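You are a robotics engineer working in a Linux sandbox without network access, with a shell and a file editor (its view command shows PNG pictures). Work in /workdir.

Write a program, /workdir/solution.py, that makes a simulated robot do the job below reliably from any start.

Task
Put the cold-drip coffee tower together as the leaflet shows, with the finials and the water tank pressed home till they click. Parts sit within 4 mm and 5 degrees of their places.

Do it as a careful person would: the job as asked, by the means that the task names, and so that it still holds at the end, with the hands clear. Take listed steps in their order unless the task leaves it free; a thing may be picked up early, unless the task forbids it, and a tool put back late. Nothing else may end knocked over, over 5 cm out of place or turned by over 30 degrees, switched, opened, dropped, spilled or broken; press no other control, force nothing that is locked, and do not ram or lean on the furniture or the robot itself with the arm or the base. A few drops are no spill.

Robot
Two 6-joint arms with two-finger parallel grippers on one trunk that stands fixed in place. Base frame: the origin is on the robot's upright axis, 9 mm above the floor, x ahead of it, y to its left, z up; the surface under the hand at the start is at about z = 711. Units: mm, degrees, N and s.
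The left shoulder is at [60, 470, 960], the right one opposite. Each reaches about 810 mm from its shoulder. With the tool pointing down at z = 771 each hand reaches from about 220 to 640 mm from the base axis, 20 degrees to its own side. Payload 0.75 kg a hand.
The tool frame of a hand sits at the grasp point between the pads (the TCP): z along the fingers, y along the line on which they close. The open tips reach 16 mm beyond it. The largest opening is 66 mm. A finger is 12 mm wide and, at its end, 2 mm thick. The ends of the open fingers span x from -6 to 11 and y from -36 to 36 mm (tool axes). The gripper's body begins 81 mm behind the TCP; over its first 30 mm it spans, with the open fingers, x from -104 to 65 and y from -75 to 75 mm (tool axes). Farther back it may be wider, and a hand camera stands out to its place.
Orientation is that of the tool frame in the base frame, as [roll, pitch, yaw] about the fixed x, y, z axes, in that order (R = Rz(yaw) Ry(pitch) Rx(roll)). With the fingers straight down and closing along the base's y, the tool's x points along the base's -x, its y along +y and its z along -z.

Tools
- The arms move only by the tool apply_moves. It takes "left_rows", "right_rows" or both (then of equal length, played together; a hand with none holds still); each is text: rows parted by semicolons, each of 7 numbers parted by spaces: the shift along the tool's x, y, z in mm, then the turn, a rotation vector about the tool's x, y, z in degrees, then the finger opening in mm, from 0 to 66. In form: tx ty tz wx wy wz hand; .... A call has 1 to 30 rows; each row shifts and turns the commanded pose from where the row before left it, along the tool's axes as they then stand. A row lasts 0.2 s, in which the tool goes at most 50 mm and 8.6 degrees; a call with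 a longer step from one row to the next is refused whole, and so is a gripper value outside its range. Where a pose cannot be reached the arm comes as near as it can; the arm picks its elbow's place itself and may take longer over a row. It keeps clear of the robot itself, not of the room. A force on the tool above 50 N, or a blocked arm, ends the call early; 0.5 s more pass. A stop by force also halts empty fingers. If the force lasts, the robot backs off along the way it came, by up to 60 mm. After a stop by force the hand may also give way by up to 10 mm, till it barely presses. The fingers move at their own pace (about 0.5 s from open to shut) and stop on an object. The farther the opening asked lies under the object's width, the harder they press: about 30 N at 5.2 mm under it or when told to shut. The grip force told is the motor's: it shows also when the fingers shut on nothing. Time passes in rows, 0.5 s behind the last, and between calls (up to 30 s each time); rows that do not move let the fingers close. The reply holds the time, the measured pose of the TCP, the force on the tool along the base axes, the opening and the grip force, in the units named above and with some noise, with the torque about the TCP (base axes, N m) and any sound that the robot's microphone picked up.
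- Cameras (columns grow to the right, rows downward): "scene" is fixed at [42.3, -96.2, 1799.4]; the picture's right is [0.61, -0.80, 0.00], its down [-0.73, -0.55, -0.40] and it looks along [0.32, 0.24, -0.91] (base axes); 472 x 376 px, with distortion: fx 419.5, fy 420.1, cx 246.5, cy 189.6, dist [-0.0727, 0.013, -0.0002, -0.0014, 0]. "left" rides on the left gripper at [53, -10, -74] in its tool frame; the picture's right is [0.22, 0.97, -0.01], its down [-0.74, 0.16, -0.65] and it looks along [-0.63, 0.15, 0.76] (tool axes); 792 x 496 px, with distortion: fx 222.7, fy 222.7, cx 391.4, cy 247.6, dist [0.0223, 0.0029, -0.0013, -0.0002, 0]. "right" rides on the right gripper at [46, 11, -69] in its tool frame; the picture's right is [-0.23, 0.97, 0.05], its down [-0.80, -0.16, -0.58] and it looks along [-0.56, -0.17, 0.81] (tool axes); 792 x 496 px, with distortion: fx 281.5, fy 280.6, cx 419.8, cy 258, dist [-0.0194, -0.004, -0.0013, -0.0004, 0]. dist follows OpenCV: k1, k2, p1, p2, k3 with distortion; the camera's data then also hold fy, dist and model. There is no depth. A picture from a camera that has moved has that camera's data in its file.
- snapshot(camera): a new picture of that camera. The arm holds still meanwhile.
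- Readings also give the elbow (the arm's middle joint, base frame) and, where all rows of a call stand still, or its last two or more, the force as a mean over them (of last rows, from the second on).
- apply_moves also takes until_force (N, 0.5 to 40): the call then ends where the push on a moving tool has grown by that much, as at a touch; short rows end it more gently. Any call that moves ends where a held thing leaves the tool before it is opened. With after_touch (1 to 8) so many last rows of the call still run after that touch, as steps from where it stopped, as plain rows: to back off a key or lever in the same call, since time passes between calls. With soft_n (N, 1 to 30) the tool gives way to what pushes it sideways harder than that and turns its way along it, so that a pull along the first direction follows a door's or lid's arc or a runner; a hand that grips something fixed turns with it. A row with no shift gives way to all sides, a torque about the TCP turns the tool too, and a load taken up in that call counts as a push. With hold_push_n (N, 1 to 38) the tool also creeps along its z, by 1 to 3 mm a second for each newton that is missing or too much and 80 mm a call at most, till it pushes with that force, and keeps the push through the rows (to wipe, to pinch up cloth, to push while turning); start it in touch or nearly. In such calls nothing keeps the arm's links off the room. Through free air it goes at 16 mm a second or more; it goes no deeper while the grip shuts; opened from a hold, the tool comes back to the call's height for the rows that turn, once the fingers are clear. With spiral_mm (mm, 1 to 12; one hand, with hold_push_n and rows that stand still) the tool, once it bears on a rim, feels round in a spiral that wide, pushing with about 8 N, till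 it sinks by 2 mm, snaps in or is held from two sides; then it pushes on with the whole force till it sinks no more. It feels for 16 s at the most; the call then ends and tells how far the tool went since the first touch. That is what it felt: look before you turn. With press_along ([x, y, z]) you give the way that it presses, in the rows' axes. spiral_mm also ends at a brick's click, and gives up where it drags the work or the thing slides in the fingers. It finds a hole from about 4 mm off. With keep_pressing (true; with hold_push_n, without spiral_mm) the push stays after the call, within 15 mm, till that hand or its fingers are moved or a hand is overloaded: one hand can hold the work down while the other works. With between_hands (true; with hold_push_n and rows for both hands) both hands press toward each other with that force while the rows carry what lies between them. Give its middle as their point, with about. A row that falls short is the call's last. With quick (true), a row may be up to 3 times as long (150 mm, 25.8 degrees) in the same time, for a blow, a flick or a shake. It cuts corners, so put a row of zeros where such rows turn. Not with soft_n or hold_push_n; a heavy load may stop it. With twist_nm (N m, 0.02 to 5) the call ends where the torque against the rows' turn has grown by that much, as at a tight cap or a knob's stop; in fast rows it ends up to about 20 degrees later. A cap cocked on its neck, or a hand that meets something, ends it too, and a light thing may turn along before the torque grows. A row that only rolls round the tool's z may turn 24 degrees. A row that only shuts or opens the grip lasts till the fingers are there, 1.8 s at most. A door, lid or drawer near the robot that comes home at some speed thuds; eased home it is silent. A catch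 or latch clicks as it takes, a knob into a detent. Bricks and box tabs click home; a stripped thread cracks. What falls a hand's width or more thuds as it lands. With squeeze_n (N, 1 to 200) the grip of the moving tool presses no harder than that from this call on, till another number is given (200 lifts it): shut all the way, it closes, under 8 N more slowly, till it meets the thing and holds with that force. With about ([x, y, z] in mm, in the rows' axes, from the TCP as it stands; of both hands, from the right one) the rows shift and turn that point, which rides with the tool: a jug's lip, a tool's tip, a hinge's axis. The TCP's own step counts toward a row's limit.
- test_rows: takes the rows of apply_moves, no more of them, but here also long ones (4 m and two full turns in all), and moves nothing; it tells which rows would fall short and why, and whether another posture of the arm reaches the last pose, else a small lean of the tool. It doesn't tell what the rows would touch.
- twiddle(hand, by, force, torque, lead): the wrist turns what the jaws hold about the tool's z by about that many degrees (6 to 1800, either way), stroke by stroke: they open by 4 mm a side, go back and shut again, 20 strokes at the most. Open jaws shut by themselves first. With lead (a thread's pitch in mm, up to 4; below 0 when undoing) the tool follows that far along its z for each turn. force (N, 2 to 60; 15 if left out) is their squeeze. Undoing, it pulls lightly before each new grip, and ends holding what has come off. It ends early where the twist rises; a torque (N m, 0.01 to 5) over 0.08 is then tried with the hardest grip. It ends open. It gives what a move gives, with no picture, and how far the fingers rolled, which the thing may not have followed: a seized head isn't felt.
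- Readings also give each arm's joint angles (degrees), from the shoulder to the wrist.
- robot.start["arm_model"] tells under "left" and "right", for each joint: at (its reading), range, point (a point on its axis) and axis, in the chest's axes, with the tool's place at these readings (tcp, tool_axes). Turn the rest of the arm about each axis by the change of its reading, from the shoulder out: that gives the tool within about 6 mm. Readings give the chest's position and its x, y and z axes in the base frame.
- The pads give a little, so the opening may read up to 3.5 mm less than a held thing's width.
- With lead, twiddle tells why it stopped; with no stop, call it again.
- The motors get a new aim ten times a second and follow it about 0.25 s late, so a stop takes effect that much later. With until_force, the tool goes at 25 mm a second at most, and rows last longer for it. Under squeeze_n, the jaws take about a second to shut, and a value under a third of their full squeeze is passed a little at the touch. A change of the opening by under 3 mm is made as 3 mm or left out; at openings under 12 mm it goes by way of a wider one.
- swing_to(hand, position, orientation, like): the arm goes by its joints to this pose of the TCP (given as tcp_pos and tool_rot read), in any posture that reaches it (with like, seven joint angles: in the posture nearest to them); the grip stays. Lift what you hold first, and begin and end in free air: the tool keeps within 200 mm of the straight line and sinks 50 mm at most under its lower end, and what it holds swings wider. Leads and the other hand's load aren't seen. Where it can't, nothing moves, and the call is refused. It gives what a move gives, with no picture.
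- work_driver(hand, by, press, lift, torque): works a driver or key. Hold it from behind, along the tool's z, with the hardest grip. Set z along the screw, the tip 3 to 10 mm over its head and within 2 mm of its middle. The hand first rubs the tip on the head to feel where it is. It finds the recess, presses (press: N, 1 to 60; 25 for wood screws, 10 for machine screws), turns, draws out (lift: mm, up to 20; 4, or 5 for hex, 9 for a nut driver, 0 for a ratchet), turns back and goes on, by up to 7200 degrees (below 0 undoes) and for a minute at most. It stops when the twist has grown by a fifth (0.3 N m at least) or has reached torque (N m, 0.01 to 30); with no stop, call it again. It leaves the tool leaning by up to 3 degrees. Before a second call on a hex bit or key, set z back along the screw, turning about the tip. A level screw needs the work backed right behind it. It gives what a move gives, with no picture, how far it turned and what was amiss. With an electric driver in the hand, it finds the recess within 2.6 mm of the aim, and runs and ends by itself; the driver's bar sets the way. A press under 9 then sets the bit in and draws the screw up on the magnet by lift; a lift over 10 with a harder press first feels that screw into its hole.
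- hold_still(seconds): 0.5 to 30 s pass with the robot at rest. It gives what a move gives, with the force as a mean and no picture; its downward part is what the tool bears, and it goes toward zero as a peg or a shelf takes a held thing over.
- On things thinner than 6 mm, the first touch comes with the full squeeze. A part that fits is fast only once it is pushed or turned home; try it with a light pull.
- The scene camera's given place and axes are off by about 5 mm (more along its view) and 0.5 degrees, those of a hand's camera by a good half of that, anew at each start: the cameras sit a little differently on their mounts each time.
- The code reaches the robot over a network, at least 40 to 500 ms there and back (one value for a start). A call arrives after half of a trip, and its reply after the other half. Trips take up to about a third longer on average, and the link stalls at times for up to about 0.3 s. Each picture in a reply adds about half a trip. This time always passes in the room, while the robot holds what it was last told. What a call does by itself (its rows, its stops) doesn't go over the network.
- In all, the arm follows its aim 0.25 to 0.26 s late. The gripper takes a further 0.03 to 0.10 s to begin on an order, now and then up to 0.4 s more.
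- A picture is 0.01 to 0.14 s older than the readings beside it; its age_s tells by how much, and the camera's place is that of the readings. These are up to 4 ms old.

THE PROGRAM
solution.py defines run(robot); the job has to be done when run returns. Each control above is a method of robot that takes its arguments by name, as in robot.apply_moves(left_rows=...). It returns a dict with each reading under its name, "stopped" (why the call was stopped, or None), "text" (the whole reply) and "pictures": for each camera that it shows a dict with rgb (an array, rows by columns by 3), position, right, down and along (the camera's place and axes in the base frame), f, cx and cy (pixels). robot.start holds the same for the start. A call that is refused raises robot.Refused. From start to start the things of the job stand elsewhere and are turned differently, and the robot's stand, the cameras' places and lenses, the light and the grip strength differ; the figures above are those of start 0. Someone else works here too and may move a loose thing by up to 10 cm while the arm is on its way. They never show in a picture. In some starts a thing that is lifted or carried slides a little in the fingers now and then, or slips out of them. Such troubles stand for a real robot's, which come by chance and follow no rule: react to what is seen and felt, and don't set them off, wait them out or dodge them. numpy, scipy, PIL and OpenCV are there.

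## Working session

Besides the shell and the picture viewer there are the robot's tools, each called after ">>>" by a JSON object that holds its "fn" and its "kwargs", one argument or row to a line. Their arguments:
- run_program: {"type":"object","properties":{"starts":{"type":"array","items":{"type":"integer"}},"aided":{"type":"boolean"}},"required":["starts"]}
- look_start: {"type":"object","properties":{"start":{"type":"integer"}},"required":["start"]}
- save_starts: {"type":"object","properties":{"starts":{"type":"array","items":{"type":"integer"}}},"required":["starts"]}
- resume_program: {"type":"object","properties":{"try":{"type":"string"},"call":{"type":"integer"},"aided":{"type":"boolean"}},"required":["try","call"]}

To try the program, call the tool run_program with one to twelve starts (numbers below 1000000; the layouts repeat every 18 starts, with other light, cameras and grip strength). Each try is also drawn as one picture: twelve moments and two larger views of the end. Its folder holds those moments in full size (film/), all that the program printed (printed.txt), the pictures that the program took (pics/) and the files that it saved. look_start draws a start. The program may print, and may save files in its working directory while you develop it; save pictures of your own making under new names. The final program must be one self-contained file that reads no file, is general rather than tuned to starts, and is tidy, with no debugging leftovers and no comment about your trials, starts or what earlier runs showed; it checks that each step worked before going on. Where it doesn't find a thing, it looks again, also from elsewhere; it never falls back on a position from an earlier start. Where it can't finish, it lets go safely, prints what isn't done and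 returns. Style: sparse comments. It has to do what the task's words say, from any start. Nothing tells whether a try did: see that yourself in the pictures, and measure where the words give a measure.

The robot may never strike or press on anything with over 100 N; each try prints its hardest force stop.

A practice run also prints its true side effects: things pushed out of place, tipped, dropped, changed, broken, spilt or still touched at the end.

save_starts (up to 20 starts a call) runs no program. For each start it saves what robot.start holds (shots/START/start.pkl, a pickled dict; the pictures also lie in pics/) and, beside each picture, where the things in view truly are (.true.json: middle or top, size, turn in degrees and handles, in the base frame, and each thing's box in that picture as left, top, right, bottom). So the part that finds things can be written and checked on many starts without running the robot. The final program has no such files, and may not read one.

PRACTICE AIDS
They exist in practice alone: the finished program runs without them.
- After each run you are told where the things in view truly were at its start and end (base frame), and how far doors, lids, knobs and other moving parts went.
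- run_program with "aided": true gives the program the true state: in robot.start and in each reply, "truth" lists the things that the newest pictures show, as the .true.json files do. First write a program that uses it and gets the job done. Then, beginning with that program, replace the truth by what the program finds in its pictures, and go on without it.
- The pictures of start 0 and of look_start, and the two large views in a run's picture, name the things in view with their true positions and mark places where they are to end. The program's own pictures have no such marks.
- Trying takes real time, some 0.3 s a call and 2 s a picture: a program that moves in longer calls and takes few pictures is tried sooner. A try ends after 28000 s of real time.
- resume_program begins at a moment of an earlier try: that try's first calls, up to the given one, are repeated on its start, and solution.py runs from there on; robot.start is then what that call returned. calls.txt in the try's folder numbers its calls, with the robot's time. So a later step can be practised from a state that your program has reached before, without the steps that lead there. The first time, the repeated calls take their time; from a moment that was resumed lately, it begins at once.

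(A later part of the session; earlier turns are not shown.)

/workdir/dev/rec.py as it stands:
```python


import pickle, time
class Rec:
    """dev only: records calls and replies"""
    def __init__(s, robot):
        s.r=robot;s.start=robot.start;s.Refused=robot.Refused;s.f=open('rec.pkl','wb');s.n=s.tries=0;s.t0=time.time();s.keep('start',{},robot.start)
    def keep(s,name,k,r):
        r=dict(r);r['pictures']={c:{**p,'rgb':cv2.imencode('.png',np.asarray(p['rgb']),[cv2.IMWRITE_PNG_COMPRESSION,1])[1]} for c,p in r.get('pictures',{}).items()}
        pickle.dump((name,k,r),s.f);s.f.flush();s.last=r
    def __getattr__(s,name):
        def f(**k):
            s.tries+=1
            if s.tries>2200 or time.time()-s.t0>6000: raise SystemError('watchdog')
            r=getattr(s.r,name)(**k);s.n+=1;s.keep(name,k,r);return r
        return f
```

View /workdir/runs/030_start61/film.png

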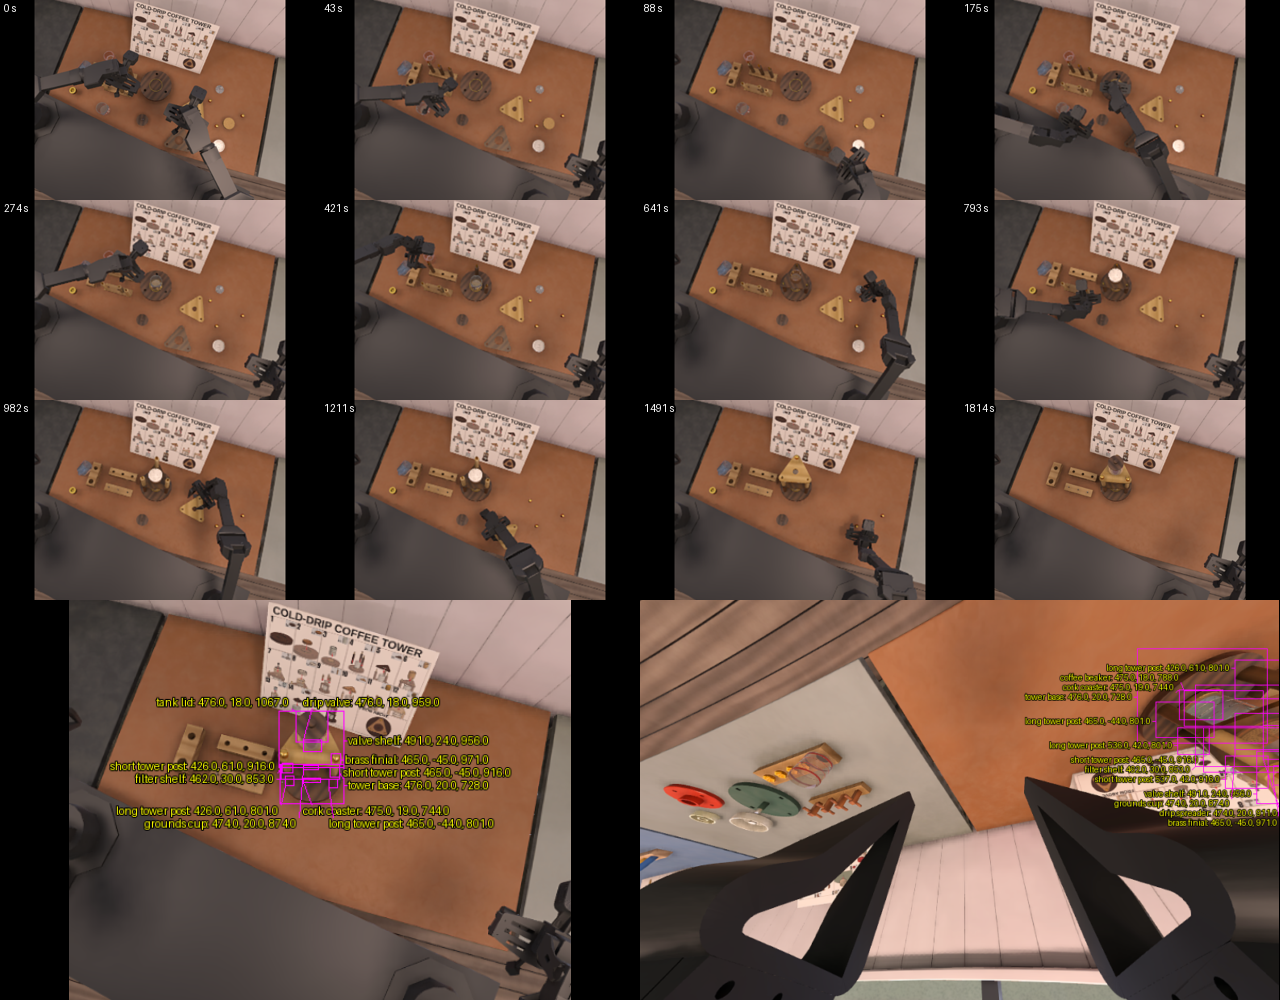

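```bash
cd /workdir && sed -n 400,640p src/h_job.py
```

```text
            return
        if back.any():
            self.inch(side, wanted, -unit(back), 6, firm=True)
        local = inverse(world.tool(side)) @ tool() @ inverse(grasp.pose)
        arm.grip(0)
        log("  grip %.1f of %.1f" % (arm.width, grasp.width), shown(local, inverse(grasp.pose)))
        self.feel(thing)
        local[1, 3] -= apply(local @ grasp.pose, 10 * UP)[1]
        world.put(thing, local, np.full(6, 1e-3), hand=side)
        world.jolt([thing], gap(inverse(grasp.pose), inverse(station.grip)) * [0, 0, 0, 0.5, 0.5, 0.5], grasp.pad * UP)
        start = world.tool(side)
        if norm(back) > 20:
            self.glide(side, shifted(start, back + 6 * UP), 5)
        elif norm(lift[:2]) > 25:
            self.glide(side, shifted(start, 22 * UP), 6)
        self.glide(side, shifted(start, lift), 9)
        self.sight(thing, [side], 1.5)

    def unclicked(self):
        """How many clicks are still to be heard from the parts in the tower and in the hands."""
        due = sum(thing.kind in CLICKS for thing in self.world.things if thing.built or thing.hand)
        return max(0, due - sum(arm.clicks for arm in self.arms.values()))

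    def press(self, side, farthest, sway=0.0):
        """Bears down harder and harder till it clicks, holding the tool's line or rocking about it."""
        arm, line = self.arms[side], self.world.tool(side)
        for step in range(18):
            off = gap(self.world.tool(side), line)
            if not self.unclicked() or arm.stopped or off[2] > farthest or (arm.force[2] > HARDEST_PUSH - 2 and not sway):
                break
            off[:3] += line[:3, 0] * sway * (-1) ** step * (step > 6)
            arm.bear_down(min(4.5, (HARDEST_PUSH - arm.force[2]) / 2), off * [0.7, 0.7, 0, 0.7, 0.7, 0.7])
            log("      press", shown(self.world.tool(side), line), arm.force, arm.width, "" if self.unclicked() else "snap", arm.stopped or "")
        # An arm that lets up fully springs back and can pull the part out again.
        arm.relax(5)
        log("      eased", shown(self.world.tool(side), line), arm.force, self.unclicked())

    def tamp(self, thing):
        """Presses a finial home with both fingertips on its top, since it only clicks while it stands straight."""
        world, planner = self.world, Planner(self.world, thing, self.mat)
        upright = [option._replace(cost=20 * arccos(-option.grasp.pose[2, 2])) for option in planner.bare]
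        option = planner.best(upright, self.seat_pose(thing.seat))
        if not option:
            return
        side, station, tips = option.grasp.side, option.stations[0], 17 * UP
        top = apply(self.seat_pose(thing.seat), thing.shape.height * world.scale * UP)
        log("  TAMP", side, arccos(-station.pose[2, 2]) / DEG, station.pose[:3, 0])
        self.hover(side, station)
        self.arms[side].grip(0.85 * thing.shape.radius * world.scale)
        self.glide(side, shifted(station.pose, top + 10 * UP - apply(station.pose, tips)), 6)
        self.inch(side, lambda: top - UP - apply(world.tool(side), tips), -UP, 3)
        self.press(side, 8, 2)
        self.arms[side].relax()
        self.glide(side, station.above, 9)
        self.arms[side].grip(WIDEST)

    def insert(self, thing, station, seat, eyes):
        """Lowers a held part into its seat, drawing back and looking afresh whenever it meets a rim."""
        world, side, arm = self.world, thing.hand, self.arms[thing.hand]
        tower = self.tower() if seat.host else []
        for peck in range(PECKS):
            goal = facing(thing, self.seat_pose(seat), station.pose @ world.local(thing))
            height = np.clip(self.offset(thing, seat)[2], 0, seat.depth) + 8
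            self.glide(side, shifted(goal, height * UP) @ inverse(world.local(thing)), 8)
            self.sight(thing, eyes, 0.6 if peck else 0.3, tower)
            if norm(self.offset(thing, seat)[3:]) > 1.2 * DEG:
                self.glide(side, shifted(goal, (height - 1) * UP) @ inverse(world.local(thing)), 4)
            probe = self.rng.normal(size=3) * [1, 1, 0] * min(0.25 * peck, 0.9) * bool(seat.depth)
            entered = self.inch(side, lambda: probe + max(seat.depth - 4, 0) * UP - self.offset(thing, seat)[:3], -UP, 2.5)
            if not (entered and self.inch(side, lambda: -self.offset(thing, seat)[:3], -UP, 6, firm=True)):
                arm.relax()
            world.jolt(self.tower(), doubt(0.5, 0.05, 0.02, 0.3))
            self.feel(thing)
            log("  at", peck, shown(world.pose(thing), goal))
            if self.offset(thing, seat)[2] < max(3 + 0.3 * peck, seat.depth / 2):
                if not seat.host:
                    return True
                if thing.kind in CLICKS:
                    self.press(side, self.offset(thing, seat)[2] + 6)
                    return True
                if seat.host.kind in CLICKS and self.unclicked():
                    self.press(side, 15)
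                    world.jolt([seat.host], doubt(0.2, 3, 0.2, 0.2))
                    return True
                self.sight(thing, eyes, 0.3, tower)
                log("  seen at", self.offset(thing, seat) / [1, 1, 1, DEG, DEG, DEG])
                if self.sits(thing, seat, 1.8 + 0.25 * peck) or (seat.depth > 9 and self.offset(thing, seat)[2] < 3 + 2 * peck):
                    return True
        return False

    def place(self, thing, station, seat):
        world, grasp, side, arm = self.world, thing.grasp, thing.hand, self.arms[thing.hand]
        self.hover(side, station)
        mouth = self.seat_pose(seat)[:3, 3] + seat.depth * UP
        eyes = HANDS if seat.host and self.watch(other(side), mouth, [station.q]) else [side]
        arm.rest()
        for part in self.tower():
            world.loosen(part.index, doubt(0.3, 0.1, 0.15, 0.1))
        self.sight(thing, eyes, 1.5, self.tower() if seat.host else [])
        if not self.insert(thing, station, seat, eyes):
            thing.failed.append(grasp)
            self.glide(side, station.above, 9)
            return
        pose, lift = world.pose(thing), gap(station.pose, station.above)[:3]
        clicked = thing.kind in CLICKS and not self.unclicked()
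        arm.grip(station.opening)
        if thing.kind in CLICKS:
            arm.relax()
            log("      let go", shown(world.pose(thing), pose), arm.force)
        if seat.host:
            world.put(thing, pose, doubt(1.5, 2, 1.5, 1), on=seat.host)
        else:
            settle(world, thing, landing(world, thing, seat.offset))
        away = shifted(world.tool(side), station.slide)
        if station.slide.any():
            self.glide(side, shifted(away, 2 * UP), 5)
        self.glide(side, shifted(away, lift), 9)
        arm.grip(WIDEST)
        if seat.host:
            seen = self.observe([self.look(eye) for eye in eyes], thing, self.tower())
            log("  end", self.offset(thing, seat) / [1, 1, 1, DEG, DEG, DEG])
            thing.seat = seat
            thing.built = clicked or (seen and self.sits(thing, seat, TOLERANCES.get(thing.kind, 3)))
        for part in [thing] * 2 + world.all(thing.kind):
            if part.kind == "finial" and part.built and self.unclicked():
                self.tamp(part)

    def move(self, thing, seat):
        """Takes a part to its seat or to a spot from which it can get there; with no seat, out of the way."""
        def plan():
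            planner = Planner(self.world, thing, self.mat)
            return planner.plan(self.seat_pose(seat), seat.depth, self.rng) if seat else planner.park()

        if not thing.hand:
            option, _ = plan()
            log(thing.kind.upper(), option.grasp.side, "lean %d" % round(arccos(-option.grasp.pose[2, 2]) / DEG), "up" * int(option.grasp.pose[2, 0] > 0.01), "cost %.1f" % option.cost, "skew %d" % (norm(gap(option.grasp.pose, option.stations[0].grip)[3:]) / DEG))
            thing.grasp = option.grasp
            self.pick(thing, option.grasp, option.stations[0])
        if thing.hand:
            option, spot = plan()
            log("  to", "seat" if spot is None else ("RELAY", spot[:3, 3], spot[2, 2]))
            self.place(thing, option.stations[-1], seat if spot is None else Seat(None, spot, 0))

    def push(self, thing):
        """Slides a part out of a tight spot with shut fingers."""
        world, stroke = self.world, Planner(self.world, thing, self.mat).stroke()
        if not stroke:
            return
        side, start, way = stroke.side, stroke.start, unit(stroke.shift)
        log("  PUSH", side, stroke.shift)
        self.travel(side, HOME)
        self.arms[side].grip(0)
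        self.hover(side, stroke)
        self.glide(side, shifted(start, 25 * UP), 9)
        end = stroke.end
        if not self.inch(side, lambda: gap(world.tool(side), start)[:3], -UP, 6):
            self.glide(side, shifted(world.tool(side), 2 * UP), 4)
            end = end + gap(start, world.tool(side))[2] * UP
        if end[2] < stroke.end[2] + 7:
            for _ in range(3):
                self.inch(side, lambda: end - apply(world.tool(side), 16 * UP), way, 5, firm=True)
            world.carry([thing], frame(None, gap(start, world.tool(side))[:3] * [1, 1, 0]))
        self.glide(side, shifted(start, 20 * UP), 6)
        self.glide(side, stroke.above, 9)

    def in_the_way(self, thing):
        """The loose neighbour that keeps the hands off a part, if there is one."""
        world, blocker = self.world, None
        bound = 0 if thing.hand else Planner(world, thing, self.mat).effort() - 2 * DETOUR
        for near in world.things if bound > 0 else []:
            if near.kind in SHAPES and not near.built and 0 < norm(gap(world.pose(near), world.pose(thing))[:2]) < 200:
                effort = Planner(world, thing, self.mat, near).effort()
                if effort < bound and Planner(world, near, self.mat).effort() < WORST:
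                    blocker, bound = near, effort
        return blocker

    def hemmed_in(self):
        """Builds the tower in thought, and returns a part that it would put out of easy reach, if there is one."""
        trial = copy.deepcopy(self, {id(self.robot): None})
        for kind in itertools.takewhile(lambda kind: kind not in self.missing(), self.loose()):
            thing, seat = trial.choose(kind)
            real = self.world.things[trial.world.things.index(thing)]
            now, later = (Planner(world, part, self.mat).effort() for world, part in ((self.world, real), (trial.world, thing)))
            if later > now + 2 * DETOUR:
                return real
            trial.world.put(thing, trial.seat_pose(seat), doubt(1, 1, 1, 1))
            thing.built = True
        return None

    def withdraw(self, side):
        """Raises a hand till it is free."""
        arm, world = self.arms[side], self.world
        room, tool = Room(world, side), world.tool(side)
        for rise in range(0, 200, 20):
            if room.clearance(world.joints(side, shifted(tool, rise * UP), arm.q), arm.width, self.load(side)) > 22:
                break
        if rise:
            self.glide(side, shifted(tool, rise * UP), 9)

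    def seek_in_hand(self, thing):
        """Finds how a part sits that has slid or turned far between the fingers."""
        world, side, tips = self.world, thing.hand, frame(None, 10 * UP)
        eyes = HANDS if self.watch(other(side), world.middle(thing), steep=20) else [side]
        self.arms[side].rest()
        views, tool, best = [self.look(eye) for eye in eyes], world.tool(side), [world.local(thing)]
        for blur, shift, tilt in ((5, 14, 0.3), (3, 4, 0.08), (1.5, 1.2, 0.025)):
            poses = np.array([tool @ tips @ frame(rot_y(tilt * t), [shift * x, 0, shift * z]) @ inverse(tips) @ local
                              for local, (x, z, t) in zip(itertools.cycle(best), self.rng.normal(size=(4000, 3)))])
            best = inverse(tool) @ poses[np.argsort(-rate(world, thing.shape, poses[:, :3, :3], poses[:, :3, 3], views, blur))[:30]]
        world.put(thing, best[0], doubt(1.5, 1.5, 2, 2), hand=side)
        thing.grasp = thing.grasp._replace(width=self.arms[side].width + 0.5)
        log("  refound", shown(world.local(thing), inverse(thing.grasp.pose)))
        self.observe(views, thing)

    def recover(self, thing):
        """Finds a thing again that was moved or has slipped, keeping high over all the places where it may be."""
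        world = self.world
        middle, height = world.middle(thing), np.ptp(world.cloud(thing)[:, 2])
        track = np.linspace(middle, thing.felt_at if thing.hand else middle, 12)
        log("  LOST", thing.kind, middle, thing.hand)
        if thing.hand and self.arms[thing.hand].width > 4:
            self.seek_in_hand(thing)
            self.withdraw(thing.hand)
            return
        if thing.built:
            height = max(world.cloud(part)[:, 2].max() for part in self.tower()) - world.table
        else:
            world.things.remove(thing)
        area = grid((-200, 201), (-200, 201), 20).reshape(-1, 3)
        world.shunned = [area[norm(area) < 90 + thing.shape.radius] + np.r_[middle[:2], world.table + height]]
        try:
            for side, arm in self.arms.items():
                if not arm.opening and not self.held(side):
                    arm.grip(arm.width + 12)
                self.withdraw(side)
                if 0 < arm.opening < WIDEST:
                    arm.grip(WIDEST)
            if thing.built:
                self.seek_tower()
            elif not self.seek(thing.kind, track) and thing.kind in FIXTURES:
                thing.vouched = True
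```

```bash
cd /workdir && cat dev/drop.py dev/weak.py && cat dev/ev.py
```

```text
import os
_J=int(os.getcwd().split('start')[-1]);_RG=np.random.default_rng(_J)
_D={'todo':{i for i in range(19) if (i+_J)%4==0},'armed':None}
def _let_go(arm):
    log('DROP');arm.opening=min(66,arm.width+10);arm.play([arm.aim]*3);arm.grip(0)
_pick=Builder.pick
def _pk(self,thing,grasp,station):
    _pick(self,thing,grasp,station)
    if thing.hand and _S['i'] in _D['todo']:
        _D['todo'].remove(_S['i'])
        if _RG.random()<.35 or thing.kind=='beaker': _let_go(self.arms[grasp.side]);self.feel(thing)
        else: _D['armed']=grasp.side
Builder.pick=_pk
_swing=Arm.swing
def _sw(self,q):
    if _D['armed']==self.side:
        _D['armed']=None;_swing(self,self.q+(q-self.q)*_RG.uniform(.15,.65));_let_go(self)
    _swing(self,q)
Arm.swing=_sw

_D['todo']={18} if _J%4==2 else set()
_ins=Builder.insert
def _insert(self,thing,*a):
    global HARDEST_PUSH
    if _J%2 and thing.kind in CLICKS: HARDEST_PUSH=-20
    try: return _ins(self,thing,*a)
    finally: HARDEST_PUSH=38
Builder.insert=_insert
"""ev.py 021 : unusual events of each try"""
import sys,glob,re
for d in sorted(sum((glob.glob('/workdir/runs/'+a.replace('_','_start')+('' if '_' in a else '_*')) for a in sys.argv[1:]),[])):
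    out=[];cur=''
    for l in open(d+'/log.txt'):
        m=re.match(r'(\d+)/\d+ +(.*)',l)
        if not m: continue
        n,t=m[1],m[2];e=None
        k=re.match(r'([A-Z ]+) (left|right) lean',t)
        if k: cur=k[1].lower().replace(' post','').replace(' shelf','S')
        if t.startswith('LOST'): e='LOST '+re.match(r'LOST (.*?) \[',t)[1]+('*' if re.search(r'\] (left|right)',t) else '')
        elif re.match(r'at [1-9]',t): e='peck '+cur
        elif t.startswith('TROUBLE'): e='T:'+t[8:].replace('the ','')[:26]
        elif t.split()[0] in('DROP','PUSH','TAMP','false','stray'): e=' '.join(t.split()[:1+(t[0] in 'fs')])
        elif t.startswith('swing STOP'): e='STOP'
        elif t.startswith('refound'): e='refound'
        elif 'limit' in t: e='FORCE'
        elif t.endswith('True'): e='short'
        if e:
            if out and out[-1][1]==e: out[-1][2]+=1
            else: out.append([n,e,1])
    print(d.split('/')[-1].replace('start',''),' | '.join('%s %s%s'%(n,e,'x%d'%c if c>1 else '') for n,e,c in out[:24]),'...'*(len(out)>24))
```

```bash
cd /workdir && python3 dev/build.py dev/rec.py dev/e2.py dev/drop.py dev/weak.py && wc -l solution.py && grep -n "def relax" -A22 src/d_arm.py && grep -n "def bear_down" -A14 src/d_arm.py
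```

```text
2455 solution.py
113:    def relax(self, newtons=0.0):
114-        """Takes off all pressure, but for that much downward."""
115-        self.way = np.zeros(6)
116-        self.play(list(np.linspace(self.aim, self.q - self.lag(self.q, 0) + self.load_for(newtons), 3 + int(newtons))[1:]))
117-
118-    def grip(self, opening):
119-        self.opening = float(np.clip(opening, 0, WIDEST))
120-        self.play([self.aim] * 2)
121-
122-    def rest(self, seconds=0.5):
123-        self.read(self.robot.hold_still(seconds=seconds))
109:    def bear_down(self, newtons, move):
110-        """Presses straight down that much harder, and corrects the pose by a small move."""
111-        self.play(list(np.linspace(self.aim, self.aim + self.load_for(newtons) + self.step_for(move), 3)[[1, 2, 2]]))
112-
113-    def relax(self, newtons=0.0):
114-        """Takes off all pressure, but for that much downward."""
115-        self.way = np.zeros(6)
116-        self.play(list(np.linspace(self.aim, self.q - self.lag(self.q, 0) + self.load_for(newtons), 3 + int(newtons))[1:]))
117-
118-    def grip(self, opening):
119-        self.opening = float(np.clip(opening, 0, WIDEST))
120-        self.play([self.aim] * 2)
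121-
122-    def rest(self, seconds=0.5):
123-        self.read(self.robot.hold_still(seconds=seconds))
```

>>> {"fn": "run_program", "kwargs": {
  "starts": [70,71,72,74,76,78,80,83]
}}

```text
start 70: the program ran to its end; ended at 1947 s after 1117 calls; force stops 0; side effects: cd dish is still touched; picture: runs/031_start70/film.png
truly, at the start (base frame, mm): tower base middle [362.0, 40.0, 731.0], turned 124.0 degrees; cork coaster middle [266.0, -298.0, 724.0], turned -158.0 degrees; coffee beaker middle [288.0, 322.0, 757.0], turned 25.0 degrees; long tower post middle [561.0, 288.0, 809.0], turned -98.0 degrees; short tower post middle [462.0, 205.0, 788.0], turned -113.0 degrees; long tower post middle [553.0, 232.0, 809.0], turned -98.0 degrees; short tower post middle [464.0, 245.0, 788.0], turned -98.0 degrees; long tower post middle [545.0, 176.0, 809.0], turned -98.0 degrees; short tower post middle [461.0, 292.0, 788.0], turned -109.0 degrees; filter shelf middle [415.0, -177.0, 723.0], turned -92.0 degrees; valve shelf middle [268.0, -145.0, 723.0], turned -98.0 degrees; grounds cup middle [403.0, 429.0, 753.0], turned 44.0 degrees; steel sieve middle [365.0, 218.0, 741.0], turned -62.0 degrees; drip spreader middle [594.0, -233.0, 727.0], turned 52.0 degrees; drip valve middle [537.0, 342.0, 744.0], turned 74.0 degrees; tank lid middle [422.0, -283.0, 733.0], turned -35.0 degrees
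truly, at the end (base frame, mm): tower base middle [362.0, 40.0, 731.0], turned 124.0 degrees; cork coaster middle [361.0, 40.0, 748.0], turned 94.0 degrees; long tower post middle [358.0, 107.0, 807.0], turned -124.0 degrees; short tower post middle [462.0, 205.0, 788.0], turned -113.0 degrees; long tower post middle [306.0, 3.0, 807.0], turned -169.0 degrees; short tower post middle [464.0, 245.0, 788.0], turned -98.0 degrees; long tower post middle [422.0, 11.0, 807.0], turned -140.0 degrees; short tower post middle [461.0, 292.0, 788.0], turned -109.0 degrees; filter shelf middle [377.0, 33.0, 860.0], turned -116.0 degrees; valve shelf middle [268.0, -145.0, 723.0], turned -98.0 degrees; grounds cup middle [362.0, 40.0, 882.0], turned -85.0 degrees; steel sieve middle [363.0, 41.0, 893.0], turned -55.0 degrees; drip spreader middle [286.0, -474.0, 1086.0], turned 51.0 degrees; drip valve middle [537.0, 342.0, 744.0], turned 74.0 degrees; tank lid middle [422.0, -283.0, 733.0], turned -35.0 degrees; brass finial middle [507.0, -145.0, 727.0], turned 94.0 degrees
8 the spreader is nowhere in sight
['a spreader is not in place', 'a short post is not in place'] cpu 354 mem 450

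start 71: the program ran to its end; ended at 1139 s after 899 calls; force stops 0; side effects: none; picture: runs/031_start71/film.png
truly, at the start (base frame, mm): tower base middle [309.0, -83.0, 723.0], turned 126.0 degrees; cork coaster middle [330.0, -503.0, 717.0], turned 82.0 degrees; coffee beaker middle [242.0, 347.0, 745.0], turned -168.0 degrees; long tower post middle [483.0, 196.0, 791.0], turned -92.0 degrees; short tower post middle [390.0, 100.0, 773.0], turned -92.0 degrees; long tower post middle [481.0, 147.0, 791.0], turned -92.0 degrees; short tower post middle [391.0, 149.0, 773.0], turned -92.0 degrees; long tower post middle [480.0, 97.0, 791.0], turned -92.0 degrees; short tower post middle [393.0, 199.0, 773.0], turned -92.0 degrees; filter shelf middle [419.0, -275.0, 716.0], turned -71.0 degrees; valve shelf middle [263.0, -274.0, 716.0], turned 80.0 degrees; grounds cup middle [307.0, 224.0, 742.0], turned 126.0 degrees; steel sieve middle [326.0, 116.0, 732.0], turned -80.0 degrees; drip spreader middle [541.0, -434.0, 719.0], turned 127.0 degrees; drip valve middle [572.0, 339.0, 734.0], turned -77.0 degrees; tank lid middle [474.0, -101.0, 724.0], turned 16.0 degrees
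truly, at the end (base frame, mm): tower base middle [309.0, -83.0, 723.0], turned 126.0 degrees; short tower post middle [363.0, -107.0, 893.0], turned -146.0 degrees; long tower post middle [262.0, -118.0, 789.0], turned 172.0 degrees; short tower post middle [261.0, -118.0, 893.0], turned 169.0 degrees; long tower post middle [363.0, -107.0, 789.0], turned -172.0 degrees; filter shelf middle [323.0, -89.0, 836.0], turned -114.0 degrees; valve shelf middle [308.0, -69.0, 929.0], turned 6.0 degrees; grounds cup middle [309.0, -83.0, 855.0], turned -3.0 degrees; drip spreader middle [309.0, -83.0, 889.0], turned -152.0 degrees; drip valve middle [309.0, -84.0, 932.0], turned -55.0 degrees; tank lid middle [309.0, -84.0, 1030.0], turned -23.0 degrees; brass finial middle [303.0, -25.0, 943.0], turned -138.0 degrees; brass finial middle [363.0, -107.0, 943.0], turned -22.0 degrees; brass finial middle [261.0, -118.0, 943.0], turned -155.0 degrees; water tank middle [309.0, -84.0, 983.0], turned 82.0 degrees
[] cpu 124 mem 290

start 72: the program ran to its end; ended at 1557 s after 1155 calls; force stops 0; side effects: none; picture: runs/031_start72/film.png
truly, at the start (base frame, mm): tower base middle [432.0, 189.0, 724.0], turned -33.0 degrees; cork coaster middle [533.0, -154.0, 717.0], turned 105.0 degrees; coffee beaker middle [299.0, 574.0, 750.0], turned -97.0 degrees; long tower post middle [543.0, 440.0, 802.0], turned -97.0 degrees; short tower post middle [433.0, 365.0, 781.0], turned -102.0 degrees; long tower post middle [536.0, 385.0, 802.0], turned -97.0 degrees; short tower post middle [440.0, 417.0, 781.0], turned -80.0 degrees; long tower post middle [529.0, 330.0, 802.0], turned -97.0 degrees; short tower post middle [472.0, 438.0, 781.0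], turned -100.0 degrees; filter shelf middle [428.0, -45.0, 716.0], turned 164.0 degrees; valve shelf middle [253.0, -10.0, 716.0], turned -93.0 degrees; grounds cup middle [283.0, 442.0, 746.0], turned 50.0 degrees; steel sieve middle [256.0, 300.0, 734.0], turned 68.0 degrees; drip spreader middle [311.0, -159.0, 720.0], turned 86.0 degrees; drip valve middle [485.0, 625.0, 737.0], turned 171.0 degrees; tank lid middle [417.0, -304.0, 726.0], turned -33.0 degrees
truly, at the end (base frame, mm): tower base middle [432.0, 189.0, 724.0], turned -33.0 degrees; cork coaster middle [432.0, 189.0, 741.0], turned -93.0 degrees; long tower post middle [366.0, 193.0, 799.0], turned -41.0 degrees; short tower post middle [462.0, 129.0, 917.0], turned 179.0 degrees; long tower post middle [462.0, 130.0, 799.0], turned 170.0 degrees; short tower post middle [366.0, 193.0, 917.0], turned -72.0 degrees; filter shelf middle [440.0, 175.0, 853.0], turned -154.0 degrees; valve shelf middle [416.0, 190.0, 958.0], turned 87.0 degrees; drip valve middle [432.0, 189.0, 961.0], turned 153.0 degrees; tank lid middle [432.0, 188.0, 1072.0], turned 158.0 degrees; brass finial middle [366.0, 193.0, 973.0], turned -113.0 degrees; brass finial middle [469.0, 245.0, 973.0], turned 115.0 degrees; brass finial middle [462.0, 129.0, 973.0], turned -133.0 degrees; water tank middle [432.0, 189.0, 1018.0], turned -13.0 degrees; bird perch middle [331.0, -702.0, 752.0], turned -7.0 degrees
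[] cpu 153 mem 278

start 74: the program ran to its end; ended at 733 s after 704 calls; force stops 0; side effects: none; picture: runs/031_start74/film.png
truly, at the start (base frame, mm): tower base middle [342.0, -107.0, 736.0], turned -114.0 degrees; cork coaster middle [350.0, -455.0, 729.0], turned -115.0 degrees; coffee beaker middle [542.0, -144.0, 760.0], turned -135.0 degrees; long tower post middle [519.0, 162.0, 809.0], turned -99.0 degrees; short tower post middle [414.0, 72.0, 789.0], turned -99.0 degrees; long tower post middle [511.0, 110.0, 809.0], turned -99.0 degrees; short tower post middle [411.0, 114.0, 789.0], turned -95.0 degrees; long tower post middle [503.0, 58.0, 809.0], turned -99.0 degrees; short tower post middle [429.0, 163.0, 789.0], turned -110.0 degrees; filter shelf middle [375.0, -315.0, 728.0], turned 93.0 degrees; valve shelf middle [232.0, -321.0, 728.0], turned -98.0 degrees; grounds cup middle [286.0, 51.0, 757.0], turned 33.0 degrees; steel sieve middle [301.0, 231.0, 745.0], turned 113.0 degrees; drip spreader middle [212.0, -490.0, 732.0], turned -4.0 degrees; drip valve middle [441.0, 218.0, 748.0], turned -79.0 degrees; tank lid middle [538.0, -516.0, 738.0], turned 111.0 degrees
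truly, at the end (base frame, mm): tower base middle [342.0, -107.0, 736.0], turned -114.0 degrees; cork coaster middle [350.0, -455.0, 729.0], turned -115.0 degrees; coffee beaker middle [476.0, -487.0, 760.0], turned -119.0 degrees; long tower post middle [519.0, 162.0, 809.0], turned -99.0 degrees; short tower post middle [414.0, 72.0, 789.0], turned -99.0 degrees; long tower post middle [511.0, 110.0, 809.0], turned -99.0 degrees; short tower post middle [411.0, 114.0, 789.0], turned -95.0 degrees; long tower post middle [503.0, 58.0, 809.0], turned -99.0 degrees; short tower post middle [429.0, 163.0, 789.0], turned -110.0 degrees; filter shelf middle [375.0, -315.0, 728.0], turned 93.0 degrees; valve shelf middle [232.0, -321.0, 728.0], turned -98.0 degrees; grounds cup middle [286.0, 51.0, 757.0], turned 33.0 degrees; steel sieve middle [301.0, 231.0, 745.0], turned 113.0 degrees; drip spreader middle [212.0, -490.0, 732.0], turned -4.0 degrees; drip valve middle [441.0, 218.0, 748.0], turned -79.0 degrees; tank lid middle [342.0, -106.0, 760.0], turned 161.0 degrees
1 the beaker does not go into its place
['a beaker is not in place', 'a long post is not in place'] cpu 121 mem 309

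start 76: the program ran to its end; ended at 1356 s after 1018 calls; force stops 0; side effects: none; picture: runs/031_start76/film.png
truly, at the start (base frame, mm): tower base middle [401.0, 112.0, 741.0], turned 79.0 degrees; cork coaster middle [210.0, -237.0, 734.0], turned -117.0 degrees; coffee beaker middle [229.0, 483.0, 765.0], turned -19.0 degrees; long tower post middle [505.0, 374.0, 814.0], turned -95.0 degrees; short tower post middle [406.0, 277.0, 794.0], turned -95.0 degrees; long tower post middle [500.0, 321.0, 814.0], turned -95.0 degrees; short tower post middle [411.0, 345.0, 794.0], turned -112.0 degrees; long tower post middle [495.0, 268.0, 814.0], turned -95.0 degrees; short tower post middle [419.0, 395.0, 794.0], turned -101.0 degrees; filter shelf middle [257.0, -53.0, 733.0], turned -18.0 degrees; valve shelf middle [399.0, -98.0, 733.0], turned 37.0 degrees; grounds cup middle [331.0, 364.0, 762.0], turned 139.0 degrees; steel sieve middle [261.0, 175.0, 750.0], turned -15.0 degrees; drip spreader middle [381.0, -267.0, 737.0], turned -115.0 degrees; drip valve middle [456.0, 588.0, 753.0], turned 56.0 degrees; tank lid middle [638.0, -222.0, 742.0], turned -147.0 degrees
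truly, at the end (base frame, mm): tower base middle [401.0, 112.0, 741.0], turned 79.0 degrees; cork coaster middle [402.0, 112.0, 757.0], turned 114.0 degrees; coffee beaker middle [403.0, 111.0, 799.0], turned -164.0 degrees; long tower post middle [339.0, 124.0, 812.0], turned -136.0 degrees; short tower post middle [422.0, 53.0, 923.0], turned -166.0 degrees; short tower post middle [442.0, 160.0, 923.0], turned 148.0 degrees; long tower post middle [422.0, 53.0, 812.0], turned 180.0 degrees; short tower post middle [339.0, 123.0, 923.0], turned 157.0 degrees; filter shelf middle [386.0, 115.0, 862.0], turned 79.0 degrees; valve shelf middle [407.0, 97.0, 962.0], turned -161.0 degrees; grounds cup middle [401.0, 112.0, 883.0], turned 68.0 degrees; drip spreader middle [401.0, 112.0, 919.0], turned -51.0 degrees; drip valve middle [402.0, 111.0, 965.0], turned -104.0 degrees; tank lid middle [402.0, 112.0, 1070.0], turned -67.0 degrees; brass finial middle [339.0, 124.0, 976.0], turned 25.0 degrees; brass finial middle [422.0, 53.0, 976.0], turned 128.0 degrees
[] cpu 154 mem 282

start 78: the program ran to its end; ended at 1835 s after 1331 calls; force stops 1, the hardest at 53 N; side effects: none; picture: runs/031_start78/film.png
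truly, at the start (base frame, mm): tower base middle [426.0, 65.0, 732.0], turned -36.0 degrees; cork coaster middle [274.0, -459.0, 725.0], turned -52.0 degrees; coffee beaker middle [337.0, 491.0, 757.0], turned 20.0 degrees; long tower post middle [476.0, 315.0, 809.0], turned -85.0 degrees; short tower post middle [384.0, 203.0, 788.0], turned -77.0 degrees; long tower post middle [481.0, 260.0, 809.0], turned -85.0 degrees; short tower post middle [398.0, 239.0, 788.0], turned -94.0 degrees; long tower post middle [485.0, 204.0, 809.0], turned -85.0 degrees; short tower post middle [387.0, 292.0, 788.0], turned -94.0 degrees; filter shelf middle [444.0, -138.0, 724.0], turned -99.0 degrees; valve shelf middle [276.0, -152.0, 724.0], turned -80.0 degrees; grounds cup middle [296.0, 325.0, 754.0], turned -18.0 degrees; steel sieve middle [296.0, 398.0, 742.0], turned 176.0 degrees; drip spreader middle [281.0, -307.0, 727.0], turned -119.0 degrees; drip valve middle [223.0, 205.0, 744.0], turned -6.0 degrees; tank lid middle [504.0, -283.0, 733.0], turned -24.0 degrees
truly, at the end (base frame, mm): tower base middle [426.0, 65.0, 732.0], turned -36.0 degrees; cork coaster middle [425.0, 65.0, 748.0], turned -148.0 degrees; coffee beaker middle [426.0, 65.0, 793.0], turned -170.0 degrees; long tower post middle [360.0, 72.0, 807.0], turned -32.0 degrees; short tower post middle [453.0, 4.0, 924.0], turned -144.0 degrees; long tower post middle [465.0, 119.0, 807.0], turned 179.0 degrees; short tower post middle [360.0, 72.0, 924.0], turned 31.0 degrees; long tower post middle [453.0, 4.0, 807.0], turned 180.0 degrees; short tower post middle [466.0, 118.0, 924.0], turned -179.0 degrees; filter shelf middle [433.0, 50.0, 860.0], turned -156.0 degrees; valve shelf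 middle [436.0, 77.0, 965.0], turned -36.0 degrees; grounds cup middle [426.0, 67.0, 881.0], turned 36.0 degrees; drip valve middle [427.0, 63.0, 968.0], turned 93.0 degrees; tank lid middle [384.0, -195.0, 733.0], turned -74.0 degrees; brass finial middle [453.0, 4.0, 980.0], turned 135.0 degrees; brass finial middle [466.0, 118.0, 980.0], turned 70.0 degrees
18 the lid does not go into its place
['a lid is not in place'] cpu 354 mem 319

start 80: the simulator could not run this start; take another

start 83: the program ran to its end; ended at 1448 s after 959 calls; force stops 0; side effects: none; picture: runs/031_start83/film.png
truly, at the start (base frame, mm): tower base middle [350.0, 73.0, 735.0], turned 169.0 degrees; cork coaster middle [306.0, -261.0, 729.0], turned 98.0 degrees; coffee beaker middle [476.0, 599.0, 758.0], turned 92.0 degrees; long tower post middle [492.0, 355.0, 804.0], turned -88.0 degrees; short tower post middle [409.0, 269.0, 786.0], turned -93.0 degrees; long tower post middle [493.0, 305.0, 804.0], turned -88.0 degrees; short tower post middle [390.0, 314.0, 786.0], turned -102.0 degrees; long tower post middle [495.0, 256.0, 804.0], turned -88.0 degrees; short tower post middle [385.0, 366.0, 786.0], turned -97.0 degrees; filter shelf middle [418.0, -168.0, 728.0], turned -71.0 degrees; valve shelf middle [264.0, -99.0, 728.0], turned -98.0 degrees; grounds cup middle [257.0, 466.0, 755.0], turned 42.0 degrees; steel sieve middle [306.0, 227.0, 744.0], turned 29.0 degrees; drip spreader middle [377.0, -370.0, 732.0], turned -37.0 degrees; drip valve middle [659.0, 354.0, 746.0], turned 6.0 degrees; tank lid middle [597.0, -202.0, 737.0], turned 60.0 degrees
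truly, at the end (base frame, mm): tower base middle [351.0, 73.0, 735.0], turned 168.0 degrees; cork coaster middle [352.0, 72.0, 750.0], turned -50.0 degrees; coffee beaker middle [353.0, 72.0, 791.0], turned 35.0 degrees; short tower post middle [339.0, 15.0, 907.0], turned 150.0 degrees; long tower post middle [408.0, 92.0, 802.0], turned 154.0 degrees; short tower post middle [408.0, 92.0, 907.0], turned 170.0 degrees; long tower post middle [339.0, 15.0, 802.0], turned 169.0 degrees; short tower post middle [307.0, 112.0, 907.0], turned -64.0 degrees; filter shelf middle [348.0, 58.0, 850.0], turned 168.0 degrees; valve shelf middle [348.0, 58.0, 943.0], turned 168.0 degrees; grounds cup middle [351.0, 73.0, 869.0], turned -121.0 degrees; drip spreader middle [351.0, 73.0, 903.0], turned -94.0 degrees; drip valve middle [351.0, 72.0, 946.0], turned -65.0 degrees; tank lid middle [351.0, 72.0, 1045.0], turned 138.0 degrees; brass finial middle [408.0, 92.0, 957.0], turned -92.0 degrees; brass finial middle [339.0, 15.0, 957.0], turned 22.0 degrees
[] cpu 131 mem 287
```

```bash
cd /workdir && python3 dev/ev.py 031; grep -h -E "eased|let go|pop" runs/031_start{71,72,76,83}/log.txt | cut -c1-150; grep -c pop runs/031_*/log.txt
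```

```text
031_70 200 peck long | 474 LOST spreader | 528 false spreader | 660 LOST spreaderx2 | 855 stray shortx2 | 1011 false spreaderx2 | 1034 T:no hand can bring spreader | 1034 LOST spreader | 1112 false spreader | 1112 T:spreader is nowhere in sig 
031_71 157 LOST long post* | 161 refound | 668 TAMP 
031_72 85 LOST coaster | 145 peck coaster | 768 TAMPx3 | 1143 peck lid 
031_74 152 peck beakerx49 | 701 T:beaker does not go into it 
031_76 123 peck coaster | 682 LOST finial | 987 LOST lid* | 991 refound 
031_78 123 LOST beaker | 134 STOP | 138 LOST beaker | 271 peck long | 371 peck filterS | 568 LOST short post* | 1039 DROP | 1042 LOST lid* | 1079 LOST lidx6 | 1328 T:lid does not go into its p 
031_83 82 LOST coaster | 282 peck longx2 | 683 TAMPx3 
662/832       eased [ 0.   0.2  0.   0.1 -0.1  0.1] [0.8 0.7 6.8] 1
664/834       let go [-1.2 -1.7 -0.5 -0.5  0.3  0.1] [ 0.5 -0.8 -0.3]
684/861       eased [-0.   0.3 -1.1  0.1 -0.1 -0. ] [-0.3  0.5  8.3] 0
721/905       eased [-0.   0.1 -0.1  0.  -0.  -0. ] [2.2 1.2 6.7] 0
723/907       let go [-0.2 -0.3 -0.4 -0.1  0.   0. ] [-1.5 -2.4 -1.2]
768/958       eased [ 0.2 -0.1 -0.4  0.  -0.1 -0. ] [1.5 2.2 3.2] 0
770/960       let go [ 0.1 -0.1 -0.  -0.  -0.  -0. ] [0.9 1.4 0.7]
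851/1069       eased [ 0.1  0.3 -0.5  0.1  0.4  0.4] [0.2 1.6 8.7] 1
853/1071       let go [ 0.2 -0.1  0.1 -0.  -0.1 -0. ] [ 1.4 -0.7 -0.6]
892/1130       eased [-0.2 -0.3 -2.6 -0.  -0.   0.1] [0.4 2.  6.8] 0
762/1012       eased [-0.4 -0.4 -2.4 -0.1 -0.1  0.2] [1.4 3.5 6.6] 1
764/1015       let go [-0.  -1.5  0.4 -0.2  0.3 -0.3] [-1.2 -3.   3. ]
791/1055       eased [-0.4 -0.  -1.2  0.1  0.1  0. ] [ 1.7 -1.1  7.6] 0
820/1096       let go [-1.4 -2.3 -1.9 -0.5  0.2  0.2] [ 0.5  0.6 -0.4]
873/1167       eased [-0.5  0.7 -3.3  0.   0.   0. ] [ 0.  -0.8  8.7] 1
875/1169       let go [-0.9 -0.6  0.2 -0.   0.2 -0. ] [-0.3 -0.9  3.1]
894/1197       eased [-0.8  0.5 -1.2  0.1  0.2  0. ] [0.3 0.1 9.2] 0
946/1274       eased [-0.9 -0.4 -2.2 -0.   0.2 -0.4] [1.7 3.6 6.7] 1
948/1277       let go [ 0.2 -0.   0.3  0.  -0.  -0. ] [2.6 5.4 1.6]
968/1309       eased [-1.8  1.9 -1.   0.3  0.3 -0.1] [ 1.5 -1.4  8.5] 0
1065/1432       eased [-0.3  0.3 -1.5  0.4 -0.4  0.1] [-0.4  0.5  5.2] 0
1067/1435       let go [-1.2  0.  -2.   0.4  0.5 -0.1] [-0.6  0.1 -0.8]
719/948       let go [-0.7 -0.9 -1.2 -0.2  0.1  0.5] [ 0.2 -0.2 -1. ]
765/1017       eased [-0.7  1.  -1.6 -0.   0.2 -0. ] [ 1.3 -1.6  8.1] 0
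767/1021       let go [-1.3  0.9  0.1  0.3  0.3 -0. ] [ 0.4 -0.5 -0.2]
812/1075       eased [-0.8 -1.1 -1.3 -0.3  0.3  0.2] [0.  0.5 4.2] 0
814/1077       let go [ 0.2 -0.6 -0.8 -0.1 -0.1  0.1] [-0.9 -1.5  0.5]
865/1146       eased [-0.4 -1.5 -1.  -0.6 -0.1  0.3] [1.  1.9 6. ] 0
867/1149       let go [-2.1 -0.6 -1.6  0.1  0.8 -0.4] [1.6 2.5 0.4]
956/1277       eased [-0.5  1.1 -1.4  0.1  0.   0.3] [ 3.4 -1.5  4.7] 0
958/1279       let go [-1.3  1.  -2.9  0.7 -0.2 -0.3] [ 1.5 -0.9 -0.2]
677/993       eased [-0.1 -0.9 -0.5 -0.1 -0.2  0.1] [-1.3 -2.5  5.8] 1
679/996       let go [-1.3 -0.6 -2.2 -0.1  0.6 -0.3] [ 1.   0.8 -0.2]
696/1027       eased [ 0.6  0.1 -1.1  0.   0.3  0.1] [ 1.6 -1.3  7.7] 0
740/1099       eased [-0.1 -0.  -0.5 -0.  -0.1  0.1] [2.2 2.8 5.4] 1
742/1101       let go [ 0.4 -1.3 -1.1 -0.4 -0.2  0.1] [-1.6 -1.7 -0.4]
761/1134       eased [-1.3  1.6 -1.1  0.3  0.3  0. ] [ 0.  -1.   8.2] 0
801/1189       eased [ 0.1 -0.1 -0.3  0.  -0.   0. ] [0.5 2.2 5.4] 1
803/1192       let go [-0.2 -0.4 -1.7 -0.1  0.  -0. ] [2.  3.4 0.7]
825/1227       eased [-0.1  0.1 -1.1  0.1  0.   0. ] [ 4.4 -5.9  8.8] 0
907/1363       eased [-0.1  0.  -0.1  0.  -0.1 -0. ] [ 1.2 -1.2  5.3] 1
909/1366       let go [-0.   0.6 -0.8  0.2 -0.4 -0.3] [-0.4 -0.7  1.1]
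948/1433       eased [-0.4 -1.  -1.4 -0.1  0.1  0.2] [0.5 0.3 5.3] 0
runs/031_start70/log.txt:0
runs/031_start71/log.txt:0
runs/031_start72/log.txt:0
runs/031_start74/log.txt:0
runs/031_start76/log.txt:0
runs/031_start78/log.txt:0
runs/031_start83/log.txt:0
```

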